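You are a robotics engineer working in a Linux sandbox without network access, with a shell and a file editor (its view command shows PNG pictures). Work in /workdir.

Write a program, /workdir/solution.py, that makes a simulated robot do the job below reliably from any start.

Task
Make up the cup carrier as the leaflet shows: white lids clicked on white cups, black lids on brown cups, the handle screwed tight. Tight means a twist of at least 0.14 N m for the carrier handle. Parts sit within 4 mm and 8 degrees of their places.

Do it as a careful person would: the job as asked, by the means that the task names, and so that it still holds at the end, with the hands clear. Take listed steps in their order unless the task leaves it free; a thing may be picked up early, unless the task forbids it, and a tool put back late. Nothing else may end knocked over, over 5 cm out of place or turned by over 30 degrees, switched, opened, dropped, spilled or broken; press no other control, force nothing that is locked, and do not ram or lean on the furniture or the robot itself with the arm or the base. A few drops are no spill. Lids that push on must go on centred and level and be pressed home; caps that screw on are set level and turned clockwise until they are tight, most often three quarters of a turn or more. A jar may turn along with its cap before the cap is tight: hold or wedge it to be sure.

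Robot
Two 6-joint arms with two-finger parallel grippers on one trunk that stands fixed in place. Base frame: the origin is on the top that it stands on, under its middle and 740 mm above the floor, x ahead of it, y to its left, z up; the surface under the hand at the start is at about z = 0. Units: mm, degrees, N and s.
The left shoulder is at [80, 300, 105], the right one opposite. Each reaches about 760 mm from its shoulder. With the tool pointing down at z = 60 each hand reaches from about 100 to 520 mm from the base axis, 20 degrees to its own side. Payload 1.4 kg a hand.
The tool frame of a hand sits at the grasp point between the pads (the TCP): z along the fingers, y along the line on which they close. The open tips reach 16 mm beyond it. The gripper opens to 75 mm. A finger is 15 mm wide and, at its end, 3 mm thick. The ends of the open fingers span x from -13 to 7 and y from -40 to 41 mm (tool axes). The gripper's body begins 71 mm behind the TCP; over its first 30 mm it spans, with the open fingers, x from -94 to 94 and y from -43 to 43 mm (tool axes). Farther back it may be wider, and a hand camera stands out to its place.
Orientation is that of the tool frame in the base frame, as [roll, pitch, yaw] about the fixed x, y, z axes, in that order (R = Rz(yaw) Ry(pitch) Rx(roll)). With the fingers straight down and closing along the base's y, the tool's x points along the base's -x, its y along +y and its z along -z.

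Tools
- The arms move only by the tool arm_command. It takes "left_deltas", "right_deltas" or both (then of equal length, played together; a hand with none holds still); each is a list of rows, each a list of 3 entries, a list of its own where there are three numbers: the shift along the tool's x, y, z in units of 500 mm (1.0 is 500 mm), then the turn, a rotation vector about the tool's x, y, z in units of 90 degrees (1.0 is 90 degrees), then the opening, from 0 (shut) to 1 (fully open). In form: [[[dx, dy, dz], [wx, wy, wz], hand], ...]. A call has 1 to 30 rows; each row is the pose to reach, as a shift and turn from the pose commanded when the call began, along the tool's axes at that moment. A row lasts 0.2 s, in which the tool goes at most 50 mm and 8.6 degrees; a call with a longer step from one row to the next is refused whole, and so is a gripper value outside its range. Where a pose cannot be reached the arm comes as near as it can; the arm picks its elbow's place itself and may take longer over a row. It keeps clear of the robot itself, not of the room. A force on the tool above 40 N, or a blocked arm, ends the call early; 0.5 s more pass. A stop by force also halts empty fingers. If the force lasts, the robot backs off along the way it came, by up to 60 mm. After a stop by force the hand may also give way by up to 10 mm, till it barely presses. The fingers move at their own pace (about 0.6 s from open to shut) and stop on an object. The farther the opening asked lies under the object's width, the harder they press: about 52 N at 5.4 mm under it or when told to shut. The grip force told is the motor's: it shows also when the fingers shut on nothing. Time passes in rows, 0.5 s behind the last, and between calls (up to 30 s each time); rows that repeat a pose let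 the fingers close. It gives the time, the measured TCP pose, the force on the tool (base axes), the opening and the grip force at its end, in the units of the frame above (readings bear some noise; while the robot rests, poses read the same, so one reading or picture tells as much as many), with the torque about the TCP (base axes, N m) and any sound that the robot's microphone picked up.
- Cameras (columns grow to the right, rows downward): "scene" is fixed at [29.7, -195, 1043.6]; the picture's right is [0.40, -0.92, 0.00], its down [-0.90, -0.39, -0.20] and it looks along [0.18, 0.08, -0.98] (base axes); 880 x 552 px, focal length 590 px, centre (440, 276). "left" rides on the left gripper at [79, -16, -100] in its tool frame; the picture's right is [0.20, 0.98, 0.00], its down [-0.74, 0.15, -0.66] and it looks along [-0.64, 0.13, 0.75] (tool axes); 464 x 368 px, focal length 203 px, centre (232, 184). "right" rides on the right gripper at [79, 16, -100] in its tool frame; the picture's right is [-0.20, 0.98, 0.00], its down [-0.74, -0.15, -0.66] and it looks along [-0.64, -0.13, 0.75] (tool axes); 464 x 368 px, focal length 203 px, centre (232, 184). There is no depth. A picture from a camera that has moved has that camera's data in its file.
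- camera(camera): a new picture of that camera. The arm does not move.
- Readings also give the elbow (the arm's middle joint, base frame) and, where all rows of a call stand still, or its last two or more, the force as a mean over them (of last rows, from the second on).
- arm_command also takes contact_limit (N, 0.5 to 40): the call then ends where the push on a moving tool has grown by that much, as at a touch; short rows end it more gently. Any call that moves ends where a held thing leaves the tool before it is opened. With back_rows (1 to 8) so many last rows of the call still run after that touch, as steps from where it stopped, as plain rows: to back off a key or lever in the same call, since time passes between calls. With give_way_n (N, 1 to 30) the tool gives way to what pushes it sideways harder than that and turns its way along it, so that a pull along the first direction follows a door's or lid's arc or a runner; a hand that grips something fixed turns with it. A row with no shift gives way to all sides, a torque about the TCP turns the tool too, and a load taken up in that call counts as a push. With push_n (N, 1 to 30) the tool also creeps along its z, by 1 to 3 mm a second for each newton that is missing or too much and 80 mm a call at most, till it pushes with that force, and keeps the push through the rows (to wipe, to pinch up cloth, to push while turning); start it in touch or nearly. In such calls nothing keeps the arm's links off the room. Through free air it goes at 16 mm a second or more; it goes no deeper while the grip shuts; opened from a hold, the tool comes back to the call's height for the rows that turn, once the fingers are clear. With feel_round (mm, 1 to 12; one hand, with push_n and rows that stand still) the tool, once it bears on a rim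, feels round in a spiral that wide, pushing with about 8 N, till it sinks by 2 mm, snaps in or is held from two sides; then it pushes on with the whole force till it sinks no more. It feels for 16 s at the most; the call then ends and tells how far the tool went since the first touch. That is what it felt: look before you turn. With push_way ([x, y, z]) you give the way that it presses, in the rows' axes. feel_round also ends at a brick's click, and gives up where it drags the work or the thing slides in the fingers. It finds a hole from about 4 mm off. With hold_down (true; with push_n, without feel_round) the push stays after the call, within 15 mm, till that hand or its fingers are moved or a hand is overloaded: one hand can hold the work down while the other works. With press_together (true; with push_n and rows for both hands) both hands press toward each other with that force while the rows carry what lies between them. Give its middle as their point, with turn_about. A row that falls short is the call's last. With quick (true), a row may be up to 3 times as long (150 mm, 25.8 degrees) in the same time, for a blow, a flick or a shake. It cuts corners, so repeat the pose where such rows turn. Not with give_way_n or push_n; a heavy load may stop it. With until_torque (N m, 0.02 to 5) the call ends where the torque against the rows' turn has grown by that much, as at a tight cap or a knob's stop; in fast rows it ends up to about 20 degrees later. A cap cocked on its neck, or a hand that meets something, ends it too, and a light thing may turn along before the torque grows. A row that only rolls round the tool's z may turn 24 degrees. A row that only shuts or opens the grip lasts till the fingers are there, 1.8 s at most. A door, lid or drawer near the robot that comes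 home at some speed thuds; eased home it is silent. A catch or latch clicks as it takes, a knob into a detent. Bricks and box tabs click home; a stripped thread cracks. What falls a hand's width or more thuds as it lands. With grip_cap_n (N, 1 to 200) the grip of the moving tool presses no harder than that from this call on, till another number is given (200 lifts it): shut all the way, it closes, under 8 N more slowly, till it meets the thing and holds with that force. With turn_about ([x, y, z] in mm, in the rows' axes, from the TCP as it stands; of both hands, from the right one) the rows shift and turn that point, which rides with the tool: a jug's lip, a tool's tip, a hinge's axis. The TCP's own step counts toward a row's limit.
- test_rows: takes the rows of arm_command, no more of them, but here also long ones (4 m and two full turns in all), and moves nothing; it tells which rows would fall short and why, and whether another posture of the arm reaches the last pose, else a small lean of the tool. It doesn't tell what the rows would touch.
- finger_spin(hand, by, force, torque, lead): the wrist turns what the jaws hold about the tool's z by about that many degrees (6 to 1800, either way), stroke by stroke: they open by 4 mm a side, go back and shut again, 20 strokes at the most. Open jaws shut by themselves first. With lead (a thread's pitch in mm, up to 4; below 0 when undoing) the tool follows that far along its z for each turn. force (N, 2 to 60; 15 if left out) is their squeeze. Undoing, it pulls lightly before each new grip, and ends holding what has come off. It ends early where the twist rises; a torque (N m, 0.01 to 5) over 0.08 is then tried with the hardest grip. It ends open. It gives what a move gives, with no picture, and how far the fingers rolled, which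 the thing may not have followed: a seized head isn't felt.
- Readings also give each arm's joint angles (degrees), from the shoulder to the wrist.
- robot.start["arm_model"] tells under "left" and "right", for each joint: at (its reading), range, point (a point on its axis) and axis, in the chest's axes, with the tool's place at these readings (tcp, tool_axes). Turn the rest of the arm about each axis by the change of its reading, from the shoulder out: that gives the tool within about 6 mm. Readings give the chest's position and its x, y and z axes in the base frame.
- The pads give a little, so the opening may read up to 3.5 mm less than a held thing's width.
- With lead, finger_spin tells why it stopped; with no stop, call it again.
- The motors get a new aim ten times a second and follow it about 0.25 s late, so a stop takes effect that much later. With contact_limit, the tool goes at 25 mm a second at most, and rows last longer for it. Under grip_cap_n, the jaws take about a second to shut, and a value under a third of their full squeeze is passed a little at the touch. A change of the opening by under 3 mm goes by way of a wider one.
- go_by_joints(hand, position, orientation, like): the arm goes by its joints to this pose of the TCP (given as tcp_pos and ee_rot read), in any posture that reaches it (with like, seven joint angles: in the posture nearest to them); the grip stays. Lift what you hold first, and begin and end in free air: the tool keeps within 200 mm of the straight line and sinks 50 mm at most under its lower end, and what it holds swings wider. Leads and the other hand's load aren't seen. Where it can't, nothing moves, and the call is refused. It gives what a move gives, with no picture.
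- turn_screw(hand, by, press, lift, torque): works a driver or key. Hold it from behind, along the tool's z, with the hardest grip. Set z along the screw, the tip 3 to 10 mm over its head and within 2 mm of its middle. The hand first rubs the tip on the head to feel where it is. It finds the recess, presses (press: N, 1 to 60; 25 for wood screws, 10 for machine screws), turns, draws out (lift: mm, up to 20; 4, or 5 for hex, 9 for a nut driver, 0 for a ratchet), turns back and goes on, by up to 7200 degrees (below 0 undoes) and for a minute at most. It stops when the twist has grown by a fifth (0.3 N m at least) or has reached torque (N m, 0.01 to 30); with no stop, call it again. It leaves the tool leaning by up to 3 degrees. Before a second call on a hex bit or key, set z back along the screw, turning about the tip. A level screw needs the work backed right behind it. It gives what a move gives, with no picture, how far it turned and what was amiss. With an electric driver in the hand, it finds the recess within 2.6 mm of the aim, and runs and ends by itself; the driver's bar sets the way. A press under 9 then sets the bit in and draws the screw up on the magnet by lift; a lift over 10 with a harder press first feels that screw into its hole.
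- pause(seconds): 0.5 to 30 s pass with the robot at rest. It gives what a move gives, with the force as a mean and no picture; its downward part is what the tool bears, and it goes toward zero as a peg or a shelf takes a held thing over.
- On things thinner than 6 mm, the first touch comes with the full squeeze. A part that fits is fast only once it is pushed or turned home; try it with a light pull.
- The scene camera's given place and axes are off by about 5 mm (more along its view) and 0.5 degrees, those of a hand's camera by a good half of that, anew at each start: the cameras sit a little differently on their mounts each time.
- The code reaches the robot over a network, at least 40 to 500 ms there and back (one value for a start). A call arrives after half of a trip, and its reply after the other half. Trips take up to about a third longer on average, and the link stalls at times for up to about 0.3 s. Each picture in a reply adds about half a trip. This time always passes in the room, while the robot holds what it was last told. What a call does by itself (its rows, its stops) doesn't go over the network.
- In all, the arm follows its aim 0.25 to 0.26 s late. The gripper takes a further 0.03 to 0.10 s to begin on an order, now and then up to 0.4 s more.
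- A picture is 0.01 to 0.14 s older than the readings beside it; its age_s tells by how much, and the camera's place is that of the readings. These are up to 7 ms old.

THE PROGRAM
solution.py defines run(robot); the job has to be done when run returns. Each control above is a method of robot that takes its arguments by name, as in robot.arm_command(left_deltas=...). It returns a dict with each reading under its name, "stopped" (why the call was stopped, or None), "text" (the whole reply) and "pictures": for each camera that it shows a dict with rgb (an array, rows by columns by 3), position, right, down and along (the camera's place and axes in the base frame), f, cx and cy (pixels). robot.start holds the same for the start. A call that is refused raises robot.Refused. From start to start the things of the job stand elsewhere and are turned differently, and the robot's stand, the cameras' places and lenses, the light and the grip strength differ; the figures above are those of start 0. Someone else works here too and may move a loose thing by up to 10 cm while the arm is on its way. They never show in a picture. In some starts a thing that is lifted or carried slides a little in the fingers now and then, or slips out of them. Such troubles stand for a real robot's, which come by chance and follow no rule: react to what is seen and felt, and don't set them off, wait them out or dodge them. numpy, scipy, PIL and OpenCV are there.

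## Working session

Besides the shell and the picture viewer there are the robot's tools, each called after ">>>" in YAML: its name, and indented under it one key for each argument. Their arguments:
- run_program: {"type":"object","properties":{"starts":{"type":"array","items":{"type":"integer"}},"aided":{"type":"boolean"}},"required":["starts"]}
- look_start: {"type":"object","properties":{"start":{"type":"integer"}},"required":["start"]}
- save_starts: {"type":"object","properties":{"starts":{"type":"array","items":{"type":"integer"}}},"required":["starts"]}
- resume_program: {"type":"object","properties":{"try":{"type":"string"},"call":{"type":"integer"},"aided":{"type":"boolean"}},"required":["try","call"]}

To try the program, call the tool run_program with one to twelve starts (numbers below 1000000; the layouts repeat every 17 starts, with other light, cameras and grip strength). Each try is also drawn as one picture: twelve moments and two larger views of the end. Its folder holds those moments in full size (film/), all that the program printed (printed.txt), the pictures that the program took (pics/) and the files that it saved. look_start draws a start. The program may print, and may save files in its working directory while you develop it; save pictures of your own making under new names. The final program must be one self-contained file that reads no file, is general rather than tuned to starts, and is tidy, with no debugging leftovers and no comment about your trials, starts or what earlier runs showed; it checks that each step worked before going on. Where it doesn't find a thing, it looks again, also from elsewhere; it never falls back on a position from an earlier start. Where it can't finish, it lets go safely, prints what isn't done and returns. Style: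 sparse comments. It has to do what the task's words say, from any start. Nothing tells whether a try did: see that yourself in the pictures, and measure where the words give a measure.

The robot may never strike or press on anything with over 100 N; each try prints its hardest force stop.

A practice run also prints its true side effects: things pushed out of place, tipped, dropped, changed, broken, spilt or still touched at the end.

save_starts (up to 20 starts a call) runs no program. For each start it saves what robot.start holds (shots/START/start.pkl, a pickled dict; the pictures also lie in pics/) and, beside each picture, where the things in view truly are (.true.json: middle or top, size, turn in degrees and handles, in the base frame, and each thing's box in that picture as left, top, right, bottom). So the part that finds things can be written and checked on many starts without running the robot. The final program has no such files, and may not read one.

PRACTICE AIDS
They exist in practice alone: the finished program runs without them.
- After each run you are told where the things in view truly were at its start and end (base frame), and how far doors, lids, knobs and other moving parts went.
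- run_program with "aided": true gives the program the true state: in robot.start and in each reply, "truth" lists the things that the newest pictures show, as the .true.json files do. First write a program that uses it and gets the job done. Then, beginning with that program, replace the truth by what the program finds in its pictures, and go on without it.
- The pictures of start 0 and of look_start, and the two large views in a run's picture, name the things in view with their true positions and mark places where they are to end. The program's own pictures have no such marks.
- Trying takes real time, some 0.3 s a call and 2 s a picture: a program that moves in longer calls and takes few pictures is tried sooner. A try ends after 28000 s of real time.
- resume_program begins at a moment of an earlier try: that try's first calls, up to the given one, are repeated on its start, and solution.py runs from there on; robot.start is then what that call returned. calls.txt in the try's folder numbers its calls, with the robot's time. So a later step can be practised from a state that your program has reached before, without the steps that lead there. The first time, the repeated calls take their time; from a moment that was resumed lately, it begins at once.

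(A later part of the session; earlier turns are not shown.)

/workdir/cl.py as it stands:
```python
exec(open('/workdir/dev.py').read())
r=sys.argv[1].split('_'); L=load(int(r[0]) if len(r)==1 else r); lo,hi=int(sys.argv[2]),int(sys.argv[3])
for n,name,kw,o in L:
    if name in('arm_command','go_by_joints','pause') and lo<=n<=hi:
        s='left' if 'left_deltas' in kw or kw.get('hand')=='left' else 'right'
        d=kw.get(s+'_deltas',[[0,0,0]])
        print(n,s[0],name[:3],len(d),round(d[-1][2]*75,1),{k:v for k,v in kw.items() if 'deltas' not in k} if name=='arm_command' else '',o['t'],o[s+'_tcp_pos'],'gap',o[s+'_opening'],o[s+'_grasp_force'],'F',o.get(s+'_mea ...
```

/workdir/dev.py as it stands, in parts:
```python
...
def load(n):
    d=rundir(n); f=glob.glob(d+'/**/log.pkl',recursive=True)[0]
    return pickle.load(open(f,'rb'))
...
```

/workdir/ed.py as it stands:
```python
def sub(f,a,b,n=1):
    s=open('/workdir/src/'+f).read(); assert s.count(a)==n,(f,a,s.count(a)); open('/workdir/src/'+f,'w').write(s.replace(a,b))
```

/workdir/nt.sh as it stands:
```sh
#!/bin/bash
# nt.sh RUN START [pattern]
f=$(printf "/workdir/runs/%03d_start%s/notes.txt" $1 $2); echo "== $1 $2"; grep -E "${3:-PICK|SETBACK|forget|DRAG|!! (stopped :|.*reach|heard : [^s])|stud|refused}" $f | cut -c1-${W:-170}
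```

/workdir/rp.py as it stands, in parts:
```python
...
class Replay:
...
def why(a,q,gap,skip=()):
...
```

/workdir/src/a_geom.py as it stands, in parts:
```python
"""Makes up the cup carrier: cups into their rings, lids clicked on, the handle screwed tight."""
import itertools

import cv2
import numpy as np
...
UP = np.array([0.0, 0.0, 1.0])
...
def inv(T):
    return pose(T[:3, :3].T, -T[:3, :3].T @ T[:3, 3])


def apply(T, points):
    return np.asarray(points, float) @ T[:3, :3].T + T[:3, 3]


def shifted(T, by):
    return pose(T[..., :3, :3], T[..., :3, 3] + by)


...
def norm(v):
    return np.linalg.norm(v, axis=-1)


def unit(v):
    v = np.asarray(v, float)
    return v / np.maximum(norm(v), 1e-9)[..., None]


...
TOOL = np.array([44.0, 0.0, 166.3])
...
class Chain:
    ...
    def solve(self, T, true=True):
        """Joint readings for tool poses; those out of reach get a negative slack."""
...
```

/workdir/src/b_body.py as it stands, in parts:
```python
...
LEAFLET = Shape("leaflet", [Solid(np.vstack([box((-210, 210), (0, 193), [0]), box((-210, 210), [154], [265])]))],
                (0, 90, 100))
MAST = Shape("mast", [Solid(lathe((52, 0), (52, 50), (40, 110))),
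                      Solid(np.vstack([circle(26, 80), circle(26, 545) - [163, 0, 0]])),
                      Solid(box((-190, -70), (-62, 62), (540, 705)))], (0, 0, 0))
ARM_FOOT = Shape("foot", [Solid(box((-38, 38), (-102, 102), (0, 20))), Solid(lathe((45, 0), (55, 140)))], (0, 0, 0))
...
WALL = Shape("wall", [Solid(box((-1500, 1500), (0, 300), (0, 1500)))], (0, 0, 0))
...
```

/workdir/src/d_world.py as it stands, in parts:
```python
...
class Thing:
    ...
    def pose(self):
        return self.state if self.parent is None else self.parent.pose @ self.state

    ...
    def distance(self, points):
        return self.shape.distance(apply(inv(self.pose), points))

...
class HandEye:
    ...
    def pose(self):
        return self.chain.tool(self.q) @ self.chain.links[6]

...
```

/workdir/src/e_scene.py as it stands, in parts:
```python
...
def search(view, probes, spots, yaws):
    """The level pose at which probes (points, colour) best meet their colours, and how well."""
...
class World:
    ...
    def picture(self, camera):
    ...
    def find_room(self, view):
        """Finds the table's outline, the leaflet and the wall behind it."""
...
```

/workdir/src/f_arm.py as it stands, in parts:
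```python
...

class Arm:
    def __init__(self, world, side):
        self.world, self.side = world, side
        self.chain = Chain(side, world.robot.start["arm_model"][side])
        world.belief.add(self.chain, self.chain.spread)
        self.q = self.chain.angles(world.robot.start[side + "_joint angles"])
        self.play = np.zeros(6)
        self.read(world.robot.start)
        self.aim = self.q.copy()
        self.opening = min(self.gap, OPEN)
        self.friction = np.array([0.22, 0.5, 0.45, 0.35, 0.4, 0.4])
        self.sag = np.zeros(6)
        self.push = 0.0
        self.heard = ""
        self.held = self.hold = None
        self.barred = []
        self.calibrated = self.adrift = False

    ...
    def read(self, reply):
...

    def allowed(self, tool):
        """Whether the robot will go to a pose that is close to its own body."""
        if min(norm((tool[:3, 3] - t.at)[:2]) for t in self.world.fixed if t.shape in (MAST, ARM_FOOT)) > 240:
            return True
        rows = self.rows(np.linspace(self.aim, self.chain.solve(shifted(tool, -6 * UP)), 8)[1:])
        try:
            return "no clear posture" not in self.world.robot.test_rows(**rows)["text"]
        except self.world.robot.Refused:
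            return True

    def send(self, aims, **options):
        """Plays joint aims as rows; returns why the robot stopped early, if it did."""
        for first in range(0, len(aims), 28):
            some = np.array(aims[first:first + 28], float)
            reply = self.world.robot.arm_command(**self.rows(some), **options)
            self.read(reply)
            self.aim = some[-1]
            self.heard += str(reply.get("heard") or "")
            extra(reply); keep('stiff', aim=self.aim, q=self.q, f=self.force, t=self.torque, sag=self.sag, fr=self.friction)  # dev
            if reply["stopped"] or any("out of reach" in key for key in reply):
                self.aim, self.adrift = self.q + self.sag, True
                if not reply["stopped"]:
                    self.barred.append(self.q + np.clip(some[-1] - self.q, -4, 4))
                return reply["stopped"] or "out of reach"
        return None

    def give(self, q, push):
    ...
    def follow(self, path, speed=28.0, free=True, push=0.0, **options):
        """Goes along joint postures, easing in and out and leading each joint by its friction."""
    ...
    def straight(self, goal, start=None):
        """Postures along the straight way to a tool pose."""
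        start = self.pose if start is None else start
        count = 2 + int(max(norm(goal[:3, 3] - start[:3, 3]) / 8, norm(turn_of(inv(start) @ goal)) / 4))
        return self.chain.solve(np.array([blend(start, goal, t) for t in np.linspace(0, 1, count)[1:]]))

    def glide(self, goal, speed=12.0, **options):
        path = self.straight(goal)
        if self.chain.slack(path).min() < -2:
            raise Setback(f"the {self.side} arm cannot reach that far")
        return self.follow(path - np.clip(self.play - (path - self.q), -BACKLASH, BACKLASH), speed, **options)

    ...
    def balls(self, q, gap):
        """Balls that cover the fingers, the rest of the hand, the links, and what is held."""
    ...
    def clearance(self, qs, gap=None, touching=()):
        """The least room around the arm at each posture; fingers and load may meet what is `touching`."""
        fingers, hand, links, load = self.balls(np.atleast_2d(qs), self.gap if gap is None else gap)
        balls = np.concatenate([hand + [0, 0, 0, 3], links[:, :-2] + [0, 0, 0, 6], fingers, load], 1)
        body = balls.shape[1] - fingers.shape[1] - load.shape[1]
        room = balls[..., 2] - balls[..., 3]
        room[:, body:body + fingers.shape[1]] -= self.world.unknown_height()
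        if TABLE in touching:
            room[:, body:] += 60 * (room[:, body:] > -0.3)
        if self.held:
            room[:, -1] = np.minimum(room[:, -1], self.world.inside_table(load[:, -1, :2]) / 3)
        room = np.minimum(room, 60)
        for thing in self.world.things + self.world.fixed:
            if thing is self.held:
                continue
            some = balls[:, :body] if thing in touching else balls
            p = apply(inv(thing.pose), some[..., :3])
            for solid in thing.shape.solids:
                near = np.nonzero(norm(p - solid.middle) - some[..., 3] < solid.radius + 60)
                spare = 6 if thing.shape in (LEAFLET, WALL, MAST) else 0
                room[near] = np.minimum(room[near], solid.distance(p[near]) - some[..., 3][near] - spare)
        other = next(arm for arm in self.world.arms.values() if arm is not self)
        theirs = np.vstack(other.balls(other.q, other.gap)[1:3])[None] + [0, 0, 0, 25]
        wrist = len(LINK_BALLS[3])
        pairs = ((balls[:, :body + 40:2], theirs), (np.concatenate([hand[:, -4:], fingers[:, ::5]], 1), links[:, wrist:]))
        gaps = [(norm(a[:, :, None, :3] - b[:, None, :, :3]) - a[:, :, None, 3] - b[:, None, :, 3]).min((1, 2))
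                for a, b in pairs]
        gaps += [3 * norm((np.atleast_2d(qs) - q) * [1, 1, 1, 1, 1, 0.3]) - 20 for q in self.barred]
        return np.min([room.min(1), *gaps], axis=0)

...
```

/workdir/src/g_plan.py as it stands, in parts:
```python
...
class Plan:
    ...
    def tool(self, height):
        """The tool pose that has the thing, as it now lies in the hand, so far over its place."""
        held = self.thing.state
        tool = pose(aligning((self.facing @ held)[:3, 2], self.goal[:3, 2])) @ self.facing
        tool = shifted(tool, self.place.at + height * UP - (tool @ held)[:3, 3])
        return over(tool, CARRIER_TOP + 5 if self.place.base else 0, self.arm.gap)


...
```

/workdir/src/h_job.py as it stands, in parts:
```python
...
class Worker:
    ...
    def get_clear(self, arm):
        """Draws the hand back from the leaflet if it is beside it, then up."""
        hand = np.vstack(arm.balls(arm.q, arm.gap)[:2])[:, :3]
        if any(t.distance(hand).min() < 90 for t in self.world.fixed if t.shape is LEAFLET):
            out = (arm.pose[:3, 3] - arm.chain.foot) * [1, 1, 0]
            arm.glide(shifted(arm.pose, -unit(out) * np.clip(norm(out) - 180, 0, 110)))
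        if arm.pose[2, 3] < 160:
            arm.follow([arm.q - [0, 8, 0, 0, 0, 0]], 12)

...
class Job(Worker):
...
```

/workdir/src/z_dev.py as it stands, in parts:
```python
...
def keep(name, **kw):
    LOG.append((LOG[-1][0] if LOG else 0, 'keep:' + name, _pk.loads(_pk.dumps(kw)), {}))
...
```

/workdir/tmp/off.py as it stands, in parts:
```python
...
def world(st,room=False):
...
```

View /workdir/tmp/a.png

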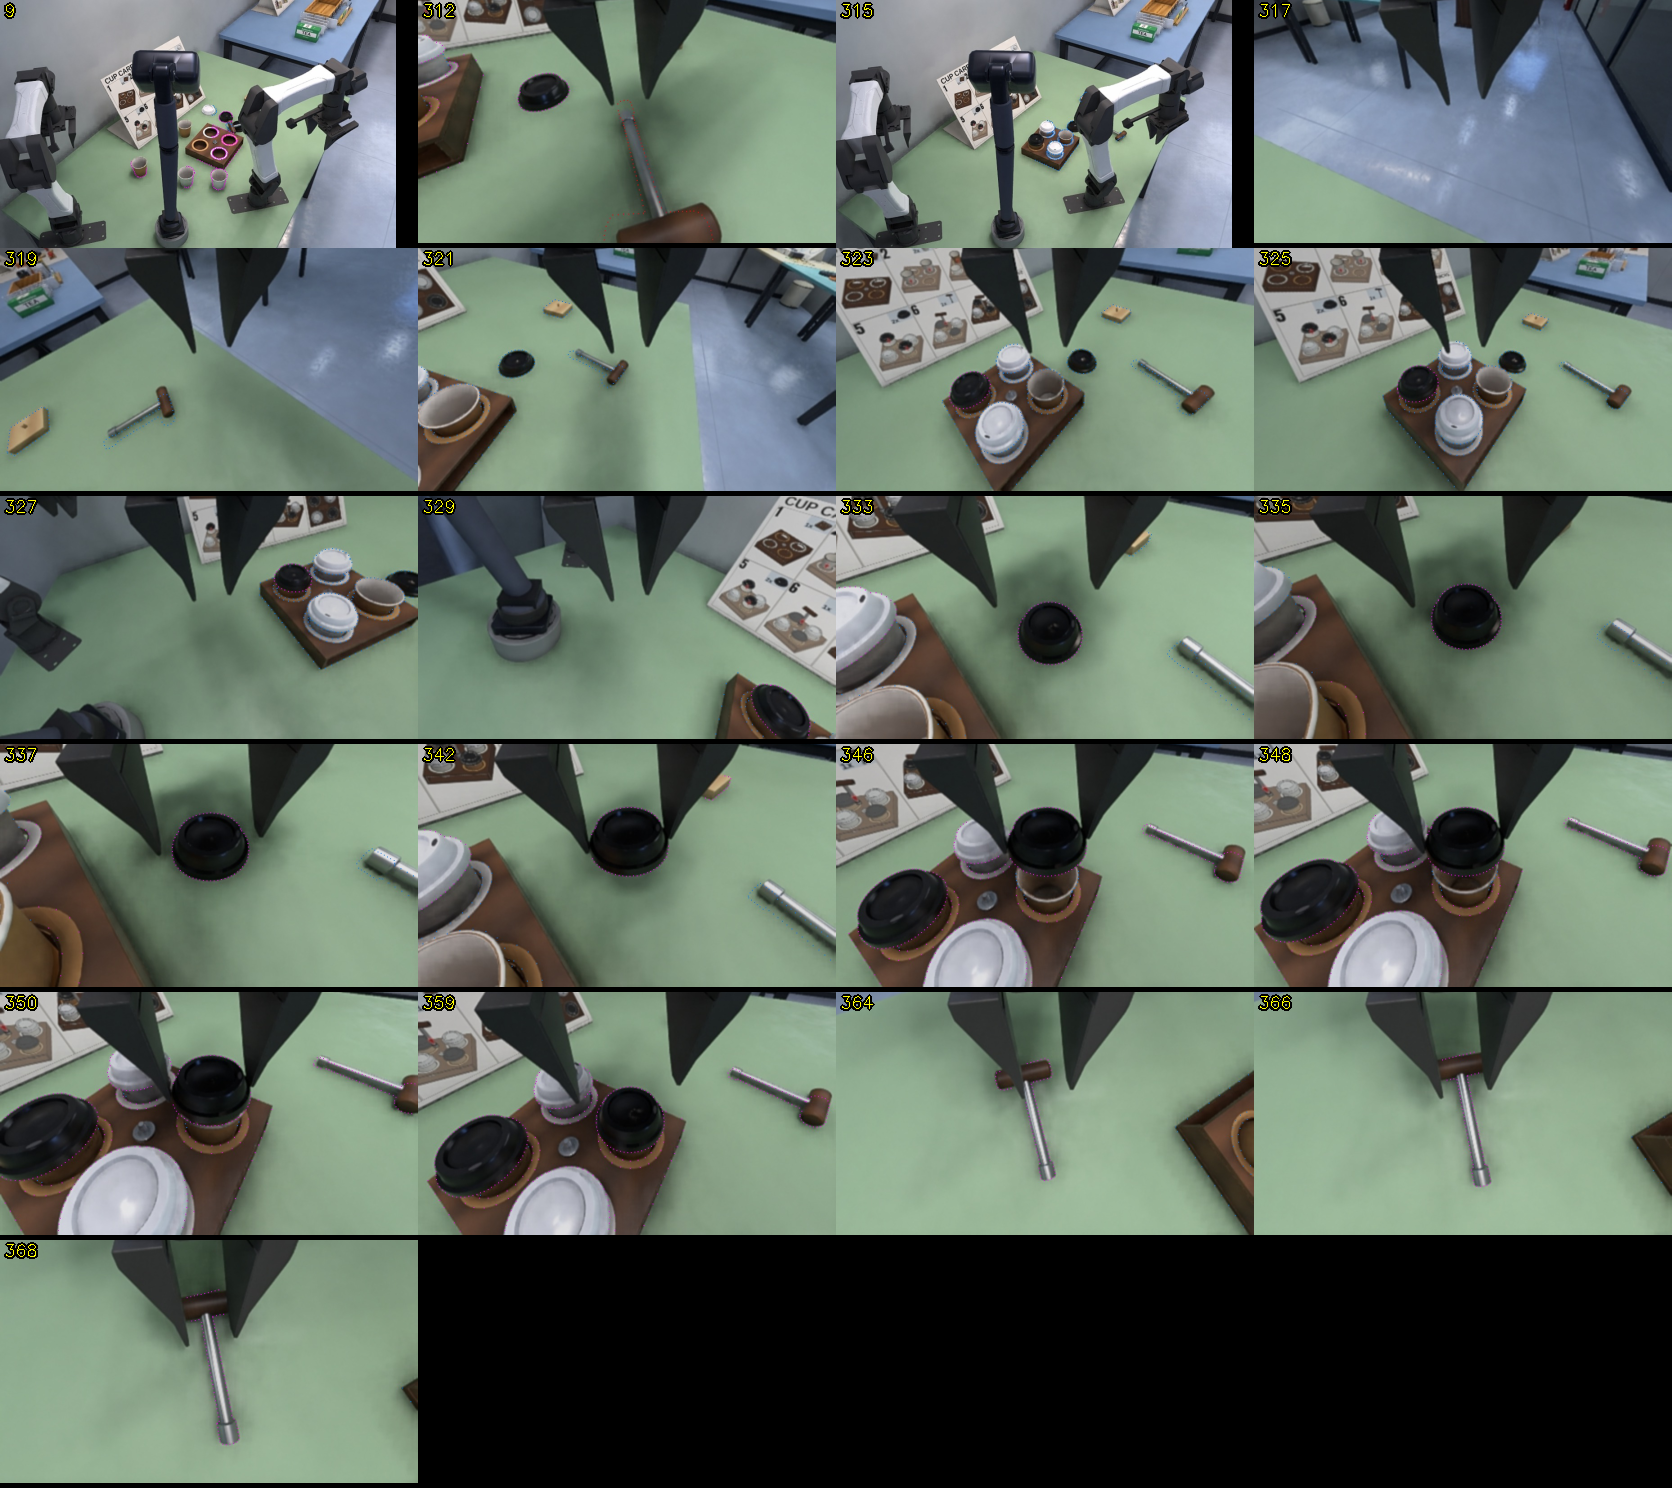

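```bash
cd /workdir; for s in 13 8 9 10; do W=150 ./nt.sh 18 $s "SETBACK|left the tool|forget|found.*" | tail -n +12; done; for s in 4 3 13; do W=150 ./nt.sh 18 $s "DRAG|dragged|PICK right handle|PICK left"; done; grep -h "closed [45]" runs/018_*/notes.txt | awk '$3<56{printf "%s/%s ", $3,$4}'
```

```text
[325]   !! stopped : stopped in row 2 (right hand): the held thing left the tool; the commanded pose is now the measured one
[325]   !! stopped in row 2 (right hand) : the held thing left the tool; the commanded pose is now the measured one
[325] SETBACK []
[326]   forget handle [ 687.  -232.4  177.4]
[345]   found [('handle', 88, 0.84), ('handle', 0, 0.12)] [ 584.6 -297.1   10.4]
[228]   !! stopped : stopped in row 6 (right hand): the held thing left the tool; the commanded pose is now the measured one
[228]   !! stopped in row 6 (right hand) : the held thing left the tool; the commanded pose is now the measured one
[228] SETBACK []
[229]   forget lid [ 489.7 -365.5   97.2]
[249]   found [('lid', 0, 0.89), ('lid', 180, 0.64)] [ 459.4 -368.9    7. ]
[215]   !! stopped : stopped in row 8 (right hand): the held thing left the tool; the commanded pose is now the measured one
[215]   !! stopped in row 8 (right hand) : the held thing left the tool; the commanded pose is now the measured one
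[215] SETBACK []
[233] SETBACK [('lid', 'missed', -6)]
[234]   forget lid [ 277.3 -228.4   98.9]
[251]   found [('lid', 0, 0.82), ('lid', 180, 0.66)] [403.4  -7.8   7. ]
[292] SETBACK [('lid', 'gone', -1)]
[308]   forget lid [ 410.2 -480.5   -0.1]
[308]   found [('lid', 0, 0.96), ('lid', 180, 0.71)] [ 361.8 -553.3    7. ]
[43] SETBACK [('cup', 'gone', -1)]
[60]   forget cup [311.8 -35.9   0.1]
[60]   found [('cup', 0, 0.96), ('cup', 180, 0.33)] [ 363.8 -116.4   32. ]
== 18 4
[257] DRAG [ 751.4 -462.1   -0.1] [-77.9  18.3   0. ] 31 64 -75
[279]   dragged to [ 682.3 -448.3   -0.1]
[318] PICK right handle brown [ 693.4 -299.3   -0. ] 0.06 w 56 lean 60.04 -13.79
== 18 3
[249] DRAG [ 678.4 -571.8   -0.1] [-73.2  32.2   0. ] 31 58 60
[264]   dragged to [ 608.5 -539.9   -0.1]
[290] PICK right handle brown [ 638.6 -337.    -0.1] 0.1 w 20 lean 54.9 -10.71
== 18 13
[308] PICK right handle brown [ 692.5 -420.5    0. ] 0.07 w 20 lean 69.93 -17.22
[345] PICK right handle brown [ 667.6 -241.4    6.2] 88.22 w 56 lean 33.23 -22.84
50.7/1.7 50.2/2.1 47.5/5.7 49.9/1.9 55.0/50.1 54.8/49.3 55.0/50.1 55.2/49.6 55.3/50.1 55.2/50.3 55.2/49.7 48.4/4.9 47.9/5.7 50.3/2.8 47.1/6.1 46.6/7.0 49.5/3.9 50.2/2.2 48.0/5.0 55.1/53.6 55.0/53.6 55.1/54.1 55.2/54.1 55.0/54.2 54.9/54.3 55.0/54.1 55.1/53.0 47.3/5.5 49.0/3.5 47.9/4.6 50.4/2.2 47.3/6.3 48.1/4.6 50.3/1.9 50.5/2.7 55.0/49.9 54.9/49.8 55.0/50.4 55.0/49.8 55.0/49.5 55.1/49.6 50.5/2.0 47.3/6.8 50.1/1.7 48.1/4.2 54.9/58.7 55.0/58.6 55.0/58.7 54.9/59.1 55.1/58.9 55.1/58.8 55.0/58.9 50.7/2.0 50.4/1.7 48.3/4.6 47.6/6.0 55.0/52.9 55.0/52.7 55.1/53.3 54.7/53.3 55.2/52.1 55.0/52.9 48.3/4.7 48.3/5.2 46.1/7.0 48.5/5.4 55.0/54.8 55.1/54.9 55.2/54.6 54.8/55.3 55.2/54.9 55.0/54.7 55.2/54.7 50.7/2.2 49.5/3.6 47.2/6.4 48.3/5.0 55.2/58.8 48.7/3.9 49.8/3.7 50.2/2.2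 51.2/1.2 54.9/57.8 55.0/58.4 55.1/58.1 54.8/57.6 54.9/57.6 54.8/57.9 55.1/57.6 46.3/7.3 50.2/2.2 49.5/3.5 48.3/4.6 55.0/57.3 54.9/57.0 55.2/57.0 54.9/56.6 54.8/56.8 54.9/57.0 55.2/57.4 
```

```bash
cd /workdir; cat rp.py; cat tmp/t2.py; cat dev.py | head -40
```

```text
# offline replay of a run with the code it ran with, then move the state into the current code
exec(open('/workdir/dev.py').read())
import types,io,copy
def build(text,name):
    m=types.ModuleType(name); sys.modules[name]=m
    text=text.replace("_OUT = open('notes.txt', 'w')","import sys; _OUT = sys.stdout").replace("SAVE = True","SAVE = False")
    exec(compile(text,name,'exec'),m.__dict__); return m
class Stop(BaseException): pass
class Replay:
    class Refused(Exception): pass
    def __init__(s,run,stop):
        s.L={n:(name,o) for n,name,kw,o in load(run) if not name.startswith('keep')}; s.n=0; s.stop=stop
        for p in shots(run): s.L[p['n']][1]['pictures'][p['cam']]=p
        s.start=s.L[0][1]
    def __getattr__(s,name):
        def g(**kw):
            s.n+=1
            if s.n>=s.stop: raise Stop
            if s.n not in s.L: raise s.Refused('refused')
            assert s.L[s.n][0]==name,(s.n,name,s.L[s.n][0]); return s.L[s.n][1]
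        return g
S=build(open('/workdir/solution.py').read(),'cur')
def state(run,stop):
    """job just before call `stop` (9999: at the end), in the current code"""
    f='/workdir/tmp/st_%s_%s_%d.pkl'%(*run,stop); r=Replay(run,stop)
    if not os.path.exists(f):
        m=build(open(rundir(run)+'/solution.py').read(),'old'); m._OUT=io.StringIO(); m.print=lambda *a,**k:None
        job=m.Job(r)
        try: job.do()
        except Stop: pass
        class P(pickle.Pickler):
            def persistent_id(s,o):
                if o is r: return 'robot'
                if isinstance(o,m.Shape): return next((k for k,v in m.__dict__.items() if v is o),None)
        P(open(f,'wb')).dump(job)
    class U(pickle.Unpickler):
        def persistent_load(s,k): return r if k=='robot' else getattr(S,k)
        def find_class(s,mod,n): return getattr(S,n) if mod=='old' else super().find_class(mod,n)
    r.n,r.stop=stop-1,99999
    return U(open(f,'rb')).load()
def snapshot(run,n,stop=None):
    """job from the latest snapshot at or before call n; with stop, replayed (current code) to just before that call"""
    f=max((f for f in glob.glob(rundir(run)+'/[sb]???[0-9]*.pkl') if int(f[-8:-4])<=n),key=lambda f:int(f[-8:-4])); r=Replay(run,stop or 99999); r.n=int(f[-8:-4])
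    class U(pickle.Unpickler):
        def persistent_load(s,k): return r if k=='robot' else getattr(S,k)
    job=U(open(f,'rb')).load()
    if stop:
        out,S._OUT=S._OUT,io.StringIO()
        try: job.step() if 'step' in f[-12:] else job.recover()
        except Stop: pass
        S._OUT=out; r.n,r.stop=stop-1,99999
    return job
def show(world,views,k=.6):
    ims=[]
    for v in views:
        im=S.overlay(world,v,2 if v.size[0]<500 else 1)
        if im.shape[0]==736: im=im[:540][::-1,::-1]
        ims.append(cv2.resize(np.ascontiguousarray(im),None,fx=k,fy=k,interpolation=cv2.INTER_AREA))
    sheet(ims,max(1,int(1700/(928*k))))
globals().update({k:v for k,v in S.__dict__.items() if k not in globals() and not k.startswith('_')})
Arm.allowed=lambda s,t:True
def why(a,q,gap,skip=()):
    out=[]
    for nm,b in zip('fhlL',a.balls(q,gap)):
        if nm=='l': b=b[:-2]
        if not len(b): continue
        out.append(((b[:,2]-b[:,3]).min(),nm,'table'))
        for t in a.world.things+a.world.fixed:
            if not(t in skip and nm in'fL'): d=t.distance(b[:,:3])-b[:,3]; out.append((d.min(),nm+str(d.argmin()),t.shape.name))
    return ' '.join('%.0f %s-%s'%o for o in sorted(out)[:3])
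exec(open('/workdir/rp.py').read())
import time
def fake(s,p): print('  ->',p.arm.side,p.thing.shape.name,'w',p.grip.width,'lean',round(angle_between((p.thing.pose@p.hold)[:3,2],-UP)),'to',p.place.at,round(angle_between(p.facing[:3,2],-UP)),'att',round(angle_between(p.goal[:3,2],UP)),round(p.score,1))
Job.set_down=Job.pick=fake; Job.make_room_for=lambda s,a:None
def tryit(j):
    t=time.time()
    try: j.step()
    except Setback as e: print('  ',e)
    print('   t',round(time.time()-t))
for run,n in (((17,11),999),((17,6),999),((17,6),212),((17,13),999)):
    j=snapshot(run,n); j.cleared=set()
    for t in j.world.things: t.brownness=t.votes['tan']-t.votes['white']
    print(run); tryit(j)
a=j.main;c=[t for t in j.world.all(CUP) if t.parent is None][0];print(c.pose)
for a in (j.main,j.helper):
  for g in grips(CUP,c.pose):
    if not g.spins:
        T=c.pose@g.tool;q=a.chain.solve(T)
        if a.chain.slack(q)>0 and g.width>50: print(g.width,g.cost,q,why(a,q,g.opening,(c,)))
for lean,yaw in ((180,0),(83,0),(83,45),(83,90),(83,135),(83,270)):
    c.state=shifted(resting(CUP,lean,yaw),[200,0,0]); print('cup',lean,yaw); tryit(j)
import pickle,glob,os,sys
import numpy as np, cv2
np.set_printoptions(precision=2,suppress=True,linewidth=180)
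def rundir(n): return glob.glob(f'/workdir/runs/{int(n):03d}_*')[0] if isinstance(n,int) else f'/workdir/runs/{int(n[0]):03d}_start{n[1]}'
def load(n):
    d=rundir(n); f=glob.glob(d+'/**/log.pkl',recursive=True)[0]
    return pickle.load(open(f,'rb'))
def shots(n,cam=None):
    d=rundir(n); L=load(n); last=None; out=[]; files={c:sorted(glob.glob(f'{d}/pics/*_{c}.png'),key=lambda f:int(os.path.basename(f).split('_')[0])) for c in ('scene','left','right')}
    for i,name,kw,o in L:
        if 't' in o: last=o
        for c,p in o.get('pictures',{}).items():
            if cam and c!=cam: continue
            p=dict(p); p['rgb']=cv2.imread(files[c].pop(0))[...,::-1].copy(); p['n']=i;p['cam']=c;p['read']=last;p['truth']=o.get('truth')
            out.append(p)
    return out
def sheet(ims,cols,path='/workdir/tmp/a.png'):
    h=max(i.shape[0] for i in ims);w=max(i.shape[1] for i in ims);cols=min(cols,len(ims))
    S=np.zeros((h*((len(ims)+cols-1)//cols),w*cols,3),np.uint8)
    for k,i in enumerate(ims): S[(k//cols)*h:(k//cols)*h+i.shape[0],(k%cols)*w:(k%cols)*w+i.shape[1]]=i
    cv2.imwrite(path,S[...,::-1])
def label(im,t):
    cv2.putText(im,str(t),(4,16),cv2.FONT_HERSHEY_SIMPLEX,.55,(0,0,0),3);cv2.putText(im,str(t),(4,16),cv2.FONT_HERSHEY_SIMPLEX,.55,(255,255,0),1);return im
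```

```bash
cd /workdir; python3 cl.py 18_9 212 219; cat > tmp/t3.py <<'E'
exec(open('/workdir/rp.py').read())
r=Replay((18,12),9999); j=Job(r); w=j.world; w.find_room(w.picture('scene'))
a=w.arms['left']; print(a.q,a.chain.low,a.chain.high,a.pose[:3,3],why(a,a.q,a.gap))
out=(a.pose[:3,3]-a.chain.foot)*[1,1,0]; print(norm(out))
p=a.straight(shifted(a.pose, -unit(out) * np.clip(norm(out) - 180, 0, 110))); print(p[::2], a.clearance(p))
E
python3 tmp/t3.py; ls shots | tr '\n' ' '
```

```text
212 r arm 4 75.0 {} 320.6 [393.3, -7.7, 19.9] gap 74.2 0.0 F [0.21, -0.11, 0.46] -0.03  
213 r arm 2 0.0 {'grip_cap_n': 20} 322.6 [393.6, -7.2, 19.6] gap 59.6 16.2 F [-0.6, -0.57, 0.57] 0.01  
214 r arm 2 0.0 {} 323.6 [393.6, -7.1, 19.6] gap 59.6 15.9 F [-0.96, -1.23, 0.58] 0.01  
215 r arm 9 0.0 {} 325.7 [395.0, -9.8, 64.3] gap 48.2 0.1 F [-0.8, -0.4, -0.4] -0.03  stopped in row 8 (right hand): the held thing left the tool;
217 r go_ 1 0  326.8 [394.6, -9.8, 63.2] gap 30.2 0.0 F [-1.7, -1.1, -0.5] -0.01  
218 r arm 28 0.0 {} 333.0 [211.8, -416.6, 211.1] gap 0.3 0.1 F [0.67, -0.54, 0.62] -0.04  
[0] leaflet [454.2  89.7   0. ] -43.75 0.98
[-0.38 -9.77 74.24 86.83  0.07 -0.59] [-173.  -88.   26.  -88.  -88. -118.] [148. 118. 175.  88.  88. 118.] [307.2  297.52 293.  ] 15 f15-wall 33 f20-leaflet 36 h2-wall
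247.21081308374133
[[ -0.39 -11.21  75.32  87.18   0.1   -0.59]
 [ -0.38 -14.    77.28  88.02   0.11  -0.58]
 [ -0.36 -16.72  79.    89.01   0.12  -0.57]
 [ -0.34 -19.35  80.49  90.16   0.13  -0.55]
 [ -0.32 -21.91  81.75  91.46   0.14  -0.53]] [13.95 19.16 24.36 29.57 34.77 39.98 45.18 50.38 55.59]
0 1 10 11 12 13 14 15 16 17 18 19 2 3 4 5 6 7 8 9 
```

```bash
cd /workdir; cat > tmp/t3.py <<'E'
exec(open('/workdir/dev.py').read())
import re
seen={}
for d in sorted(glob.glob('/workdir/runs/01[5-8]*')):
    for n,name,kw,o in pickle.load(open(d+'/log.pkl','rb')):
        if name=='test_rows':
            k=re.sub(r'[-\d.]+','#',o['text'])
            k=re.sub(r'(row #.*?degrees\)?[;,]? ?)+','R',k)
            if k not in seen: seen[k]=1; print(d[-12:],n,{a:b for a,b in o.items() if a not in('truth','text')}); print(repr(o['text'][:900])); print()
for s in (0,17,1,18,2,19):
    o=pickle.load(open(f'/workdir/shots/{s}/start.pkl','rb')); print(s,o['left_joint angles'],o['right_joint angles'])
E
python3 tmp/t3.py | cut -c1-1000 | tail -32; python3 cl.py 18_6 365 378
```

```text
s/016_start7 7 {'stopped': None, 'every row is in reach': '', 'pictures': {}}
'every row is in reach'

s/016_start7 9 {'stopped': None, 'right hand would fall short': "row 11, 12, 13, 14, 15, 16, 17, 18, 19, 20, 21, 22, 23 (row 11: the arm would meet the robot's body; short by 4.0 mm and 2.0 degrees; no clear posture reaches the last pose from here; it does with the tool turned by [-5.0, 29.0, 4.0] degrees about the base axes)", 'pictures': {}}
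"right hand would fall short: row 11, 12, 13, 14, 15, 16, 17, 18, 19, 20, 21, 22, 23 (row 11: the arm would meet the robot's body; short by 4.0 mm and 2.0 degrees; no clear posture reaches the last pose from here; it does with the tool turned by [-5.0, 29.0, 4.0] degrees about the base axes)"

s/016_start7 12 {'stopped': None, 'left hand would fall short': "row 15, 16, 17, 18, 19, 20, 21, 22, 23, 24, 25, 26, 27, 28 (row 15: the arm would meet the robot's body; short by 5.0 mm and 0.0 degrees; no clear posture reaches the last pose from here)", 'pictures': {}}
"left hand would fall short: row 15, 16, 17, 18, 19, 20, 21, 22, 23, 24, 25, 26, 27, 28 (row 15: the arm would meet the robot's body; short by 5.0 mm and 0.0 degrees; no clear posture reaches the last pose from here)"

s/016_start7 15 {'stopped': None, 'right hand would fall short': "row 22, 23, 24, 25, 26, 27, 28 (row 22: the arm would meet the robot's body; short by 5.0 mm and 0.0 degrees; another posture of the arm reaches the last pose)", 'pictures': {}}
"right hand would fall short: row 22, 23, 24, 25, 26, 27, 28 (row 22: the arm would meet the robot's body; short by 5.0 mm and 0.0 degrees; another posture of the arm reaches the last pose)"

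s/016_start7 18 {'stopped': None, 'left hand would fall short': "row 19, 20, 21, 22, 23, 24, 25, 26, 27, 28 (row 19: the arm would meet the robot's body; short by 4.0 mm and 0.0 degrees; no clear posture reaches the last pose from here; it does with the tool turned by [-11.0, 28.0, 0.0] degrees about the base axes)", 'pictures': {}}
"left hand would fall short: row 19, 20, 21, 22, 23, 24, 25, 26, 27, 28 (row 19: the arm would meet the robot's body; short by 4.0 mm and 0.0 degrees; no clear posture reaches the last pose from here; it does with the tool turned by [-11.0, 28.0, 0.0] degrees about the base axes)"

s/016_start7 94 {'stopped': None, 'left hand would fall short': "row 22 (row 22: the arm would meet the robot's body; short by 4.0 mm and 0.0 degrees; another posture of the arm reaches the last pose)", 'pictures': {}}
"left hand would fall short: row 22 (row 22: the arm would meet the robot's body; short by 4.0 mm and 0.0 degrees; another posture of the arm reaches the last pose)"

s/016_start7 131 {'stopped': None, 'right hand would fall short': "row 10, 11, 12, 13, 14, 15, 16, 17, 18, 19, 20, 21 (row 10: the arm would meet the robot's body; short by 3.0 mm and 2.0 degrees; no clear posture reaches the last pose from here)", 'pictures': {}}
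"right hand would fall short: row 10, 11, 12, 13, 14, 15, 16, 17, 18, 19, 20, 21 (row 10: the arm would meet the robot's body; short by 3.0 mm and 2.0 degrees; no clear posture reaches the last pose from here)"

0 [0.7, -21.3, 0.0, 111.5, 61.1, 89.7, 0.6] [0.5, 25.5, 0.0, 73.7, 81.9, 89.7, 0.6]
17 [0.7, -21.4, 0.0, 111.5, 61.1, 89.7, 0.7] [0.5, 25.5, 0.0, 73.6, 81.9, 89.7, 0.6]
1 [0.6, -21.3, 0.0, 111.6, 61.1, 89.7, 0.8] [0.5, 25.5, 0.0, 73.6, 81.8, 89.6, 0.5]
18 [0.6, -21.3, 0.0, 111.6, 61.1, 89.7, 0.8] [0.5, 25.5, 0.0, 73.6, 81.8, 89.6, 0.5]
2 [0.6, -21.3, 0.0, 111.5, 61.2, 89.9, 0.8] [0.5, 25.5, 0.0, 73.6, 81.6, 89.7, 0.7]
19 [0.6, -21.3, 0.0, 111.6, 61.2, 89.9, 0.8] [0.5, 25.5, 0.0, 73.5, 81.6, 89.7, 0.7]
365 r arm 7 0.0 {} 633.1 [314.4, -254.7, 149.1] gap 55.2 59.2 F [0.37, -0.53, -0.01] 0.06  
367 r arm 6 0.0 {} 635.8 [311.9, -254.5, 143.9] gap 55.2 58.6 F [0.48, -0.57, 6.34] 0.03  
368 r arm 9 0.0 {} 637.1 [311.4, -254.2, 143.7] gap 55.2 58.5 F [0.2, -0.9, 10.1] 0.05  
369 r arm 17 0.0 {} 638.1 [311.4, -254.2, 143.7] gap 55.2 58.9 F [0.9, -1.1, 9.7] 0.0  
370 r arm 22 0.0 {} 639.0 [311.4, -254.2, 143.7] gap 55.2 59.1 F [1.0, -0.9, 9.7] -0.01  
371 r arm 28 0.0 {} 640.0 [311.4, -254.2, 143.7] gap 55.2 58.7 F [0.5, -1.3, 10.5] 0.05  
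372 r arm 28 0.0 {} 641.0 [311.4, -254.1, 143.7] gap 55.2 59.1 F [0.9, -1.2, 9.4] 0.01  
373 r arm 28 0.0 {} 641.9 [311.4, -254.1, 143.7] gap 55.2 58.9 F [0.1, -1.1, 10.2] 0.0  
374 r arm 5 0.0 {} 642.9 [311.4, -254.1, 143.7] gap 55.2 58.9 F [0.9, -1.4, 10.4] 0.01  
375 r arm 2 75.0 {'grip_cap_n': 200} 644.3 [281.2, -256.6, 100.1] gap 74.8 0.0 F [-0.18, -0.69, 2.01] -0.01  
377 r arm 8 75.0 {} 646.0 [281.1, -256.6, 99.9] gap 74.8 0.0 F [-0.3, -0.5, 0.4] 0.03  
378 r arm 8 75.0 {} 648.3 [277.8, -257.3, 131.3] gap 74.8 0.1 F [-0.41, 0.08, -1.16] 0.0  
```

```bash
cd /workdir; cat ed.py; cat > tmp/e1.py <<'E'
import sys; sys.path.insert(0,'/workdir')
from ed import sub
sub('a_geom','import itertools\n','import itertools\nimport re\n')
sub('f_arm','''    def allowed(self, tool):
        """Whether the robot will go to a pose that is close to its own body."""
        if min(norm((tool[:3, 3] - t.at)[:2]) for t in self.world.fixed if t.shape in (MAST, ARM_FOOT)) > 240:
            return True
        rows = self.rows(np.linspace(self.aim, self.chain.solve(shifted(tool, -6 * UP)), 8)[1:])
        try:
            return "no clear posture" not in self.world.robot.test_rows(**rows)["text"]
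        except self.world.robot.Refused:
            return True
''','''    def ask(self, aims):
        """What the robot has to say against these aims."""
        try:
            return self.world.robot.test_rows(**self.rows(aims))["text"]
        except self.world.robot.Refused:
            return ""

    def allowed(self, tool):
        """Whether the robot will go to a pose that is close to its own body."""
        hand = apply(tool, [0 * UP, -TOOL])
        if min(norm((hand - t.at)[:, :2]).min() for t in self.world.fixed if t.shape in (MAST, ARM_FOOT)) > 240:
            return True
        return "no clear posture" not in self.ask(np.linspace(self.aim, self.chain.solve(shifted(tool, -6 * UP)), 8))
''')
sub('f_arm','''            if reply["stopped"] or any("out of reach" in key for key in reply):
                self.aim, self.adrift = self.q + self.sag, True
                if not reply["stopped"]:
                    self.barred.append(self.q + np.clip(some[-1] - self.q, -4, 4))
                return reply["stopped"] or "out of reach"
        return None
''','''            done = rows_reached(reply["text"], len(some))
            self.aim = np.vstack([self.aim, some])[done]
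            if reply["stopped"]:
                self.aim, self.push, self.adrift = self.q + self.sag, 0.0, True
                return reply["stopped"]
            if done < len(some):
                self.barred.append(self.q + np.clip(some[-1] - self.aim, -4, 4))
                self.adrift = True
                return "out of reach"
        return None
''')
sub('f_arm','''            self.aim = some[-1]
            self.heard''','''            self.heard''')
sub('f_arm','''keep('stiff', aim=self.aim,''','''keep('stiff', aim=some[-1],''')
sub('f_arm','''class Arm:
''','''def rows_reached(text, count):
    short = re.search(r"(?:fall short|out of reach)\\D*row (\\d+)", text)
    return int(short[1]) - 1 if short else count


class Arm:
''')
sub('f_arm','''        """The least room around the arm at each posture; fingers and load may meet what is `touching`."""''',
'''        """The least room around the arm at each posture; fingers and load need none from what is `touching`."""''')
sub('f_arm','''            some = balls[:, :body] if thing in touching else balls
            p = apply(inv(thing.pose), some[..., :3])
            for solid in thing.shape.solids:
                near = np.nonzero(norm(p - solid.middle) - some[..., 3] < solid.radius + 60)
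                spare = 6 if thing.shape in (LEAFLET, WALL, MAST) else 0
                room[near] = np.minimum(room[near], solid.distance(p[near]) - some[..., 3][near] - spare)
''','''            some = balls[:, :body + fingers.shape[1]] if thing in touching else balls
            p = apply(inv(thing.pose), some[..., :3])
            for solid in thing.shape.solids:
                near = np.nonzero(norm(p - solid.middle) - some[..., 3] < solid.radius + 60)
                apart = solid.distance(p[near]) - some[..., 3][near] - 6 * (thing.shape in (LEAFLET, WALL, MAST))
                room[near] = np.minimum(room[near], apart + 60 * ((thing in touching) & (near[1] >= body) & (apart > -2)))
''')
sub('h_job','''            arm.glide(shifted(arm.pose, -unit(out) * np.clip(norm(out) - 180, 0, 110)))
''','''            path = arm.straight(shifted(arm.pose, -unit(out) * np.clip(norm(out) - 180, 0, 110)))
            arm.follow(np.clip(path, arm.chain.low + 1, arm.chain.high - 1))
''')
E
python3 tmp/e1.py; python3 - <<'E'
exec(open('/workdir/dev.py').read())
for n,name,kw,o in load((18,6)):
    if n==368 and name=='arm_command': print(o['text'][:600])
E
```

```text
def sub(f,a,b,n=1):
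    s=open('/workdir/src/'+f).read(); assert s.count(a)==n,(f,a,s.count(a)); open('/workdir/src/'+f,'w').write(s.replace(a,b))
t: 637.1
left_tcp_pos: [253.4, 300.1, 210.1]
left_ee_rot: [179.6, 11.7, 179.9]
left_force: [0.8, -0.1, 0.7]
left_torque: [0.03, 0.0, 0.02]
left_opening: 75.0
left_grasp_force: 0.1
left_joint angles: [0.3, -14.6, 0.0, 96.5, 86.3, 90.5, 0.2]
left_elbow: [16.5, 299.0, 363.6]
right_tcp_pos: [311.4, -254.2, 143.7]
right_ee_rot: [-174.8, 60.1, -146.8]
right_force: [0.2, -0.9, 10.1]
right_torque: [0.0, 0.11, 0.05]
right_opening: 55.2
right_grasp_force: 58.5
right_joint angles: [-3.4, -46.5, 0.0, 146.1, 24.0, 63.8, -19.3]
right_elbow: [-113.6, -290.7, 286.0]
right hand out of reach, approached as far Traceback (most recent call last):
  File "/workdir/tmp/e1.py", line 3, in <module>
    sub('a_geom','import itertools\n','import itertools\nimport re\n')
    ~~~^^^^^^^^^^^^^^^^^^^^^^^^^^^^^^^^^^^^^^^^^^^^^^^^^^^^^^^^^^^^^^^
  File "/workdir/ed.py", line 2, in sub
    s=open('/workdir/src/'+f).read(); assert s.count(a)==n,(f,a,s.count(a)); open('/workdir/src/'+f,'w').write(s.replace(a,b))
      ~~~~^^^^^^^^^^^^^^^^^^^
FileNotFoundError: [Errno 2] No such file or directory: '/workdir/src/a_geom'
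```

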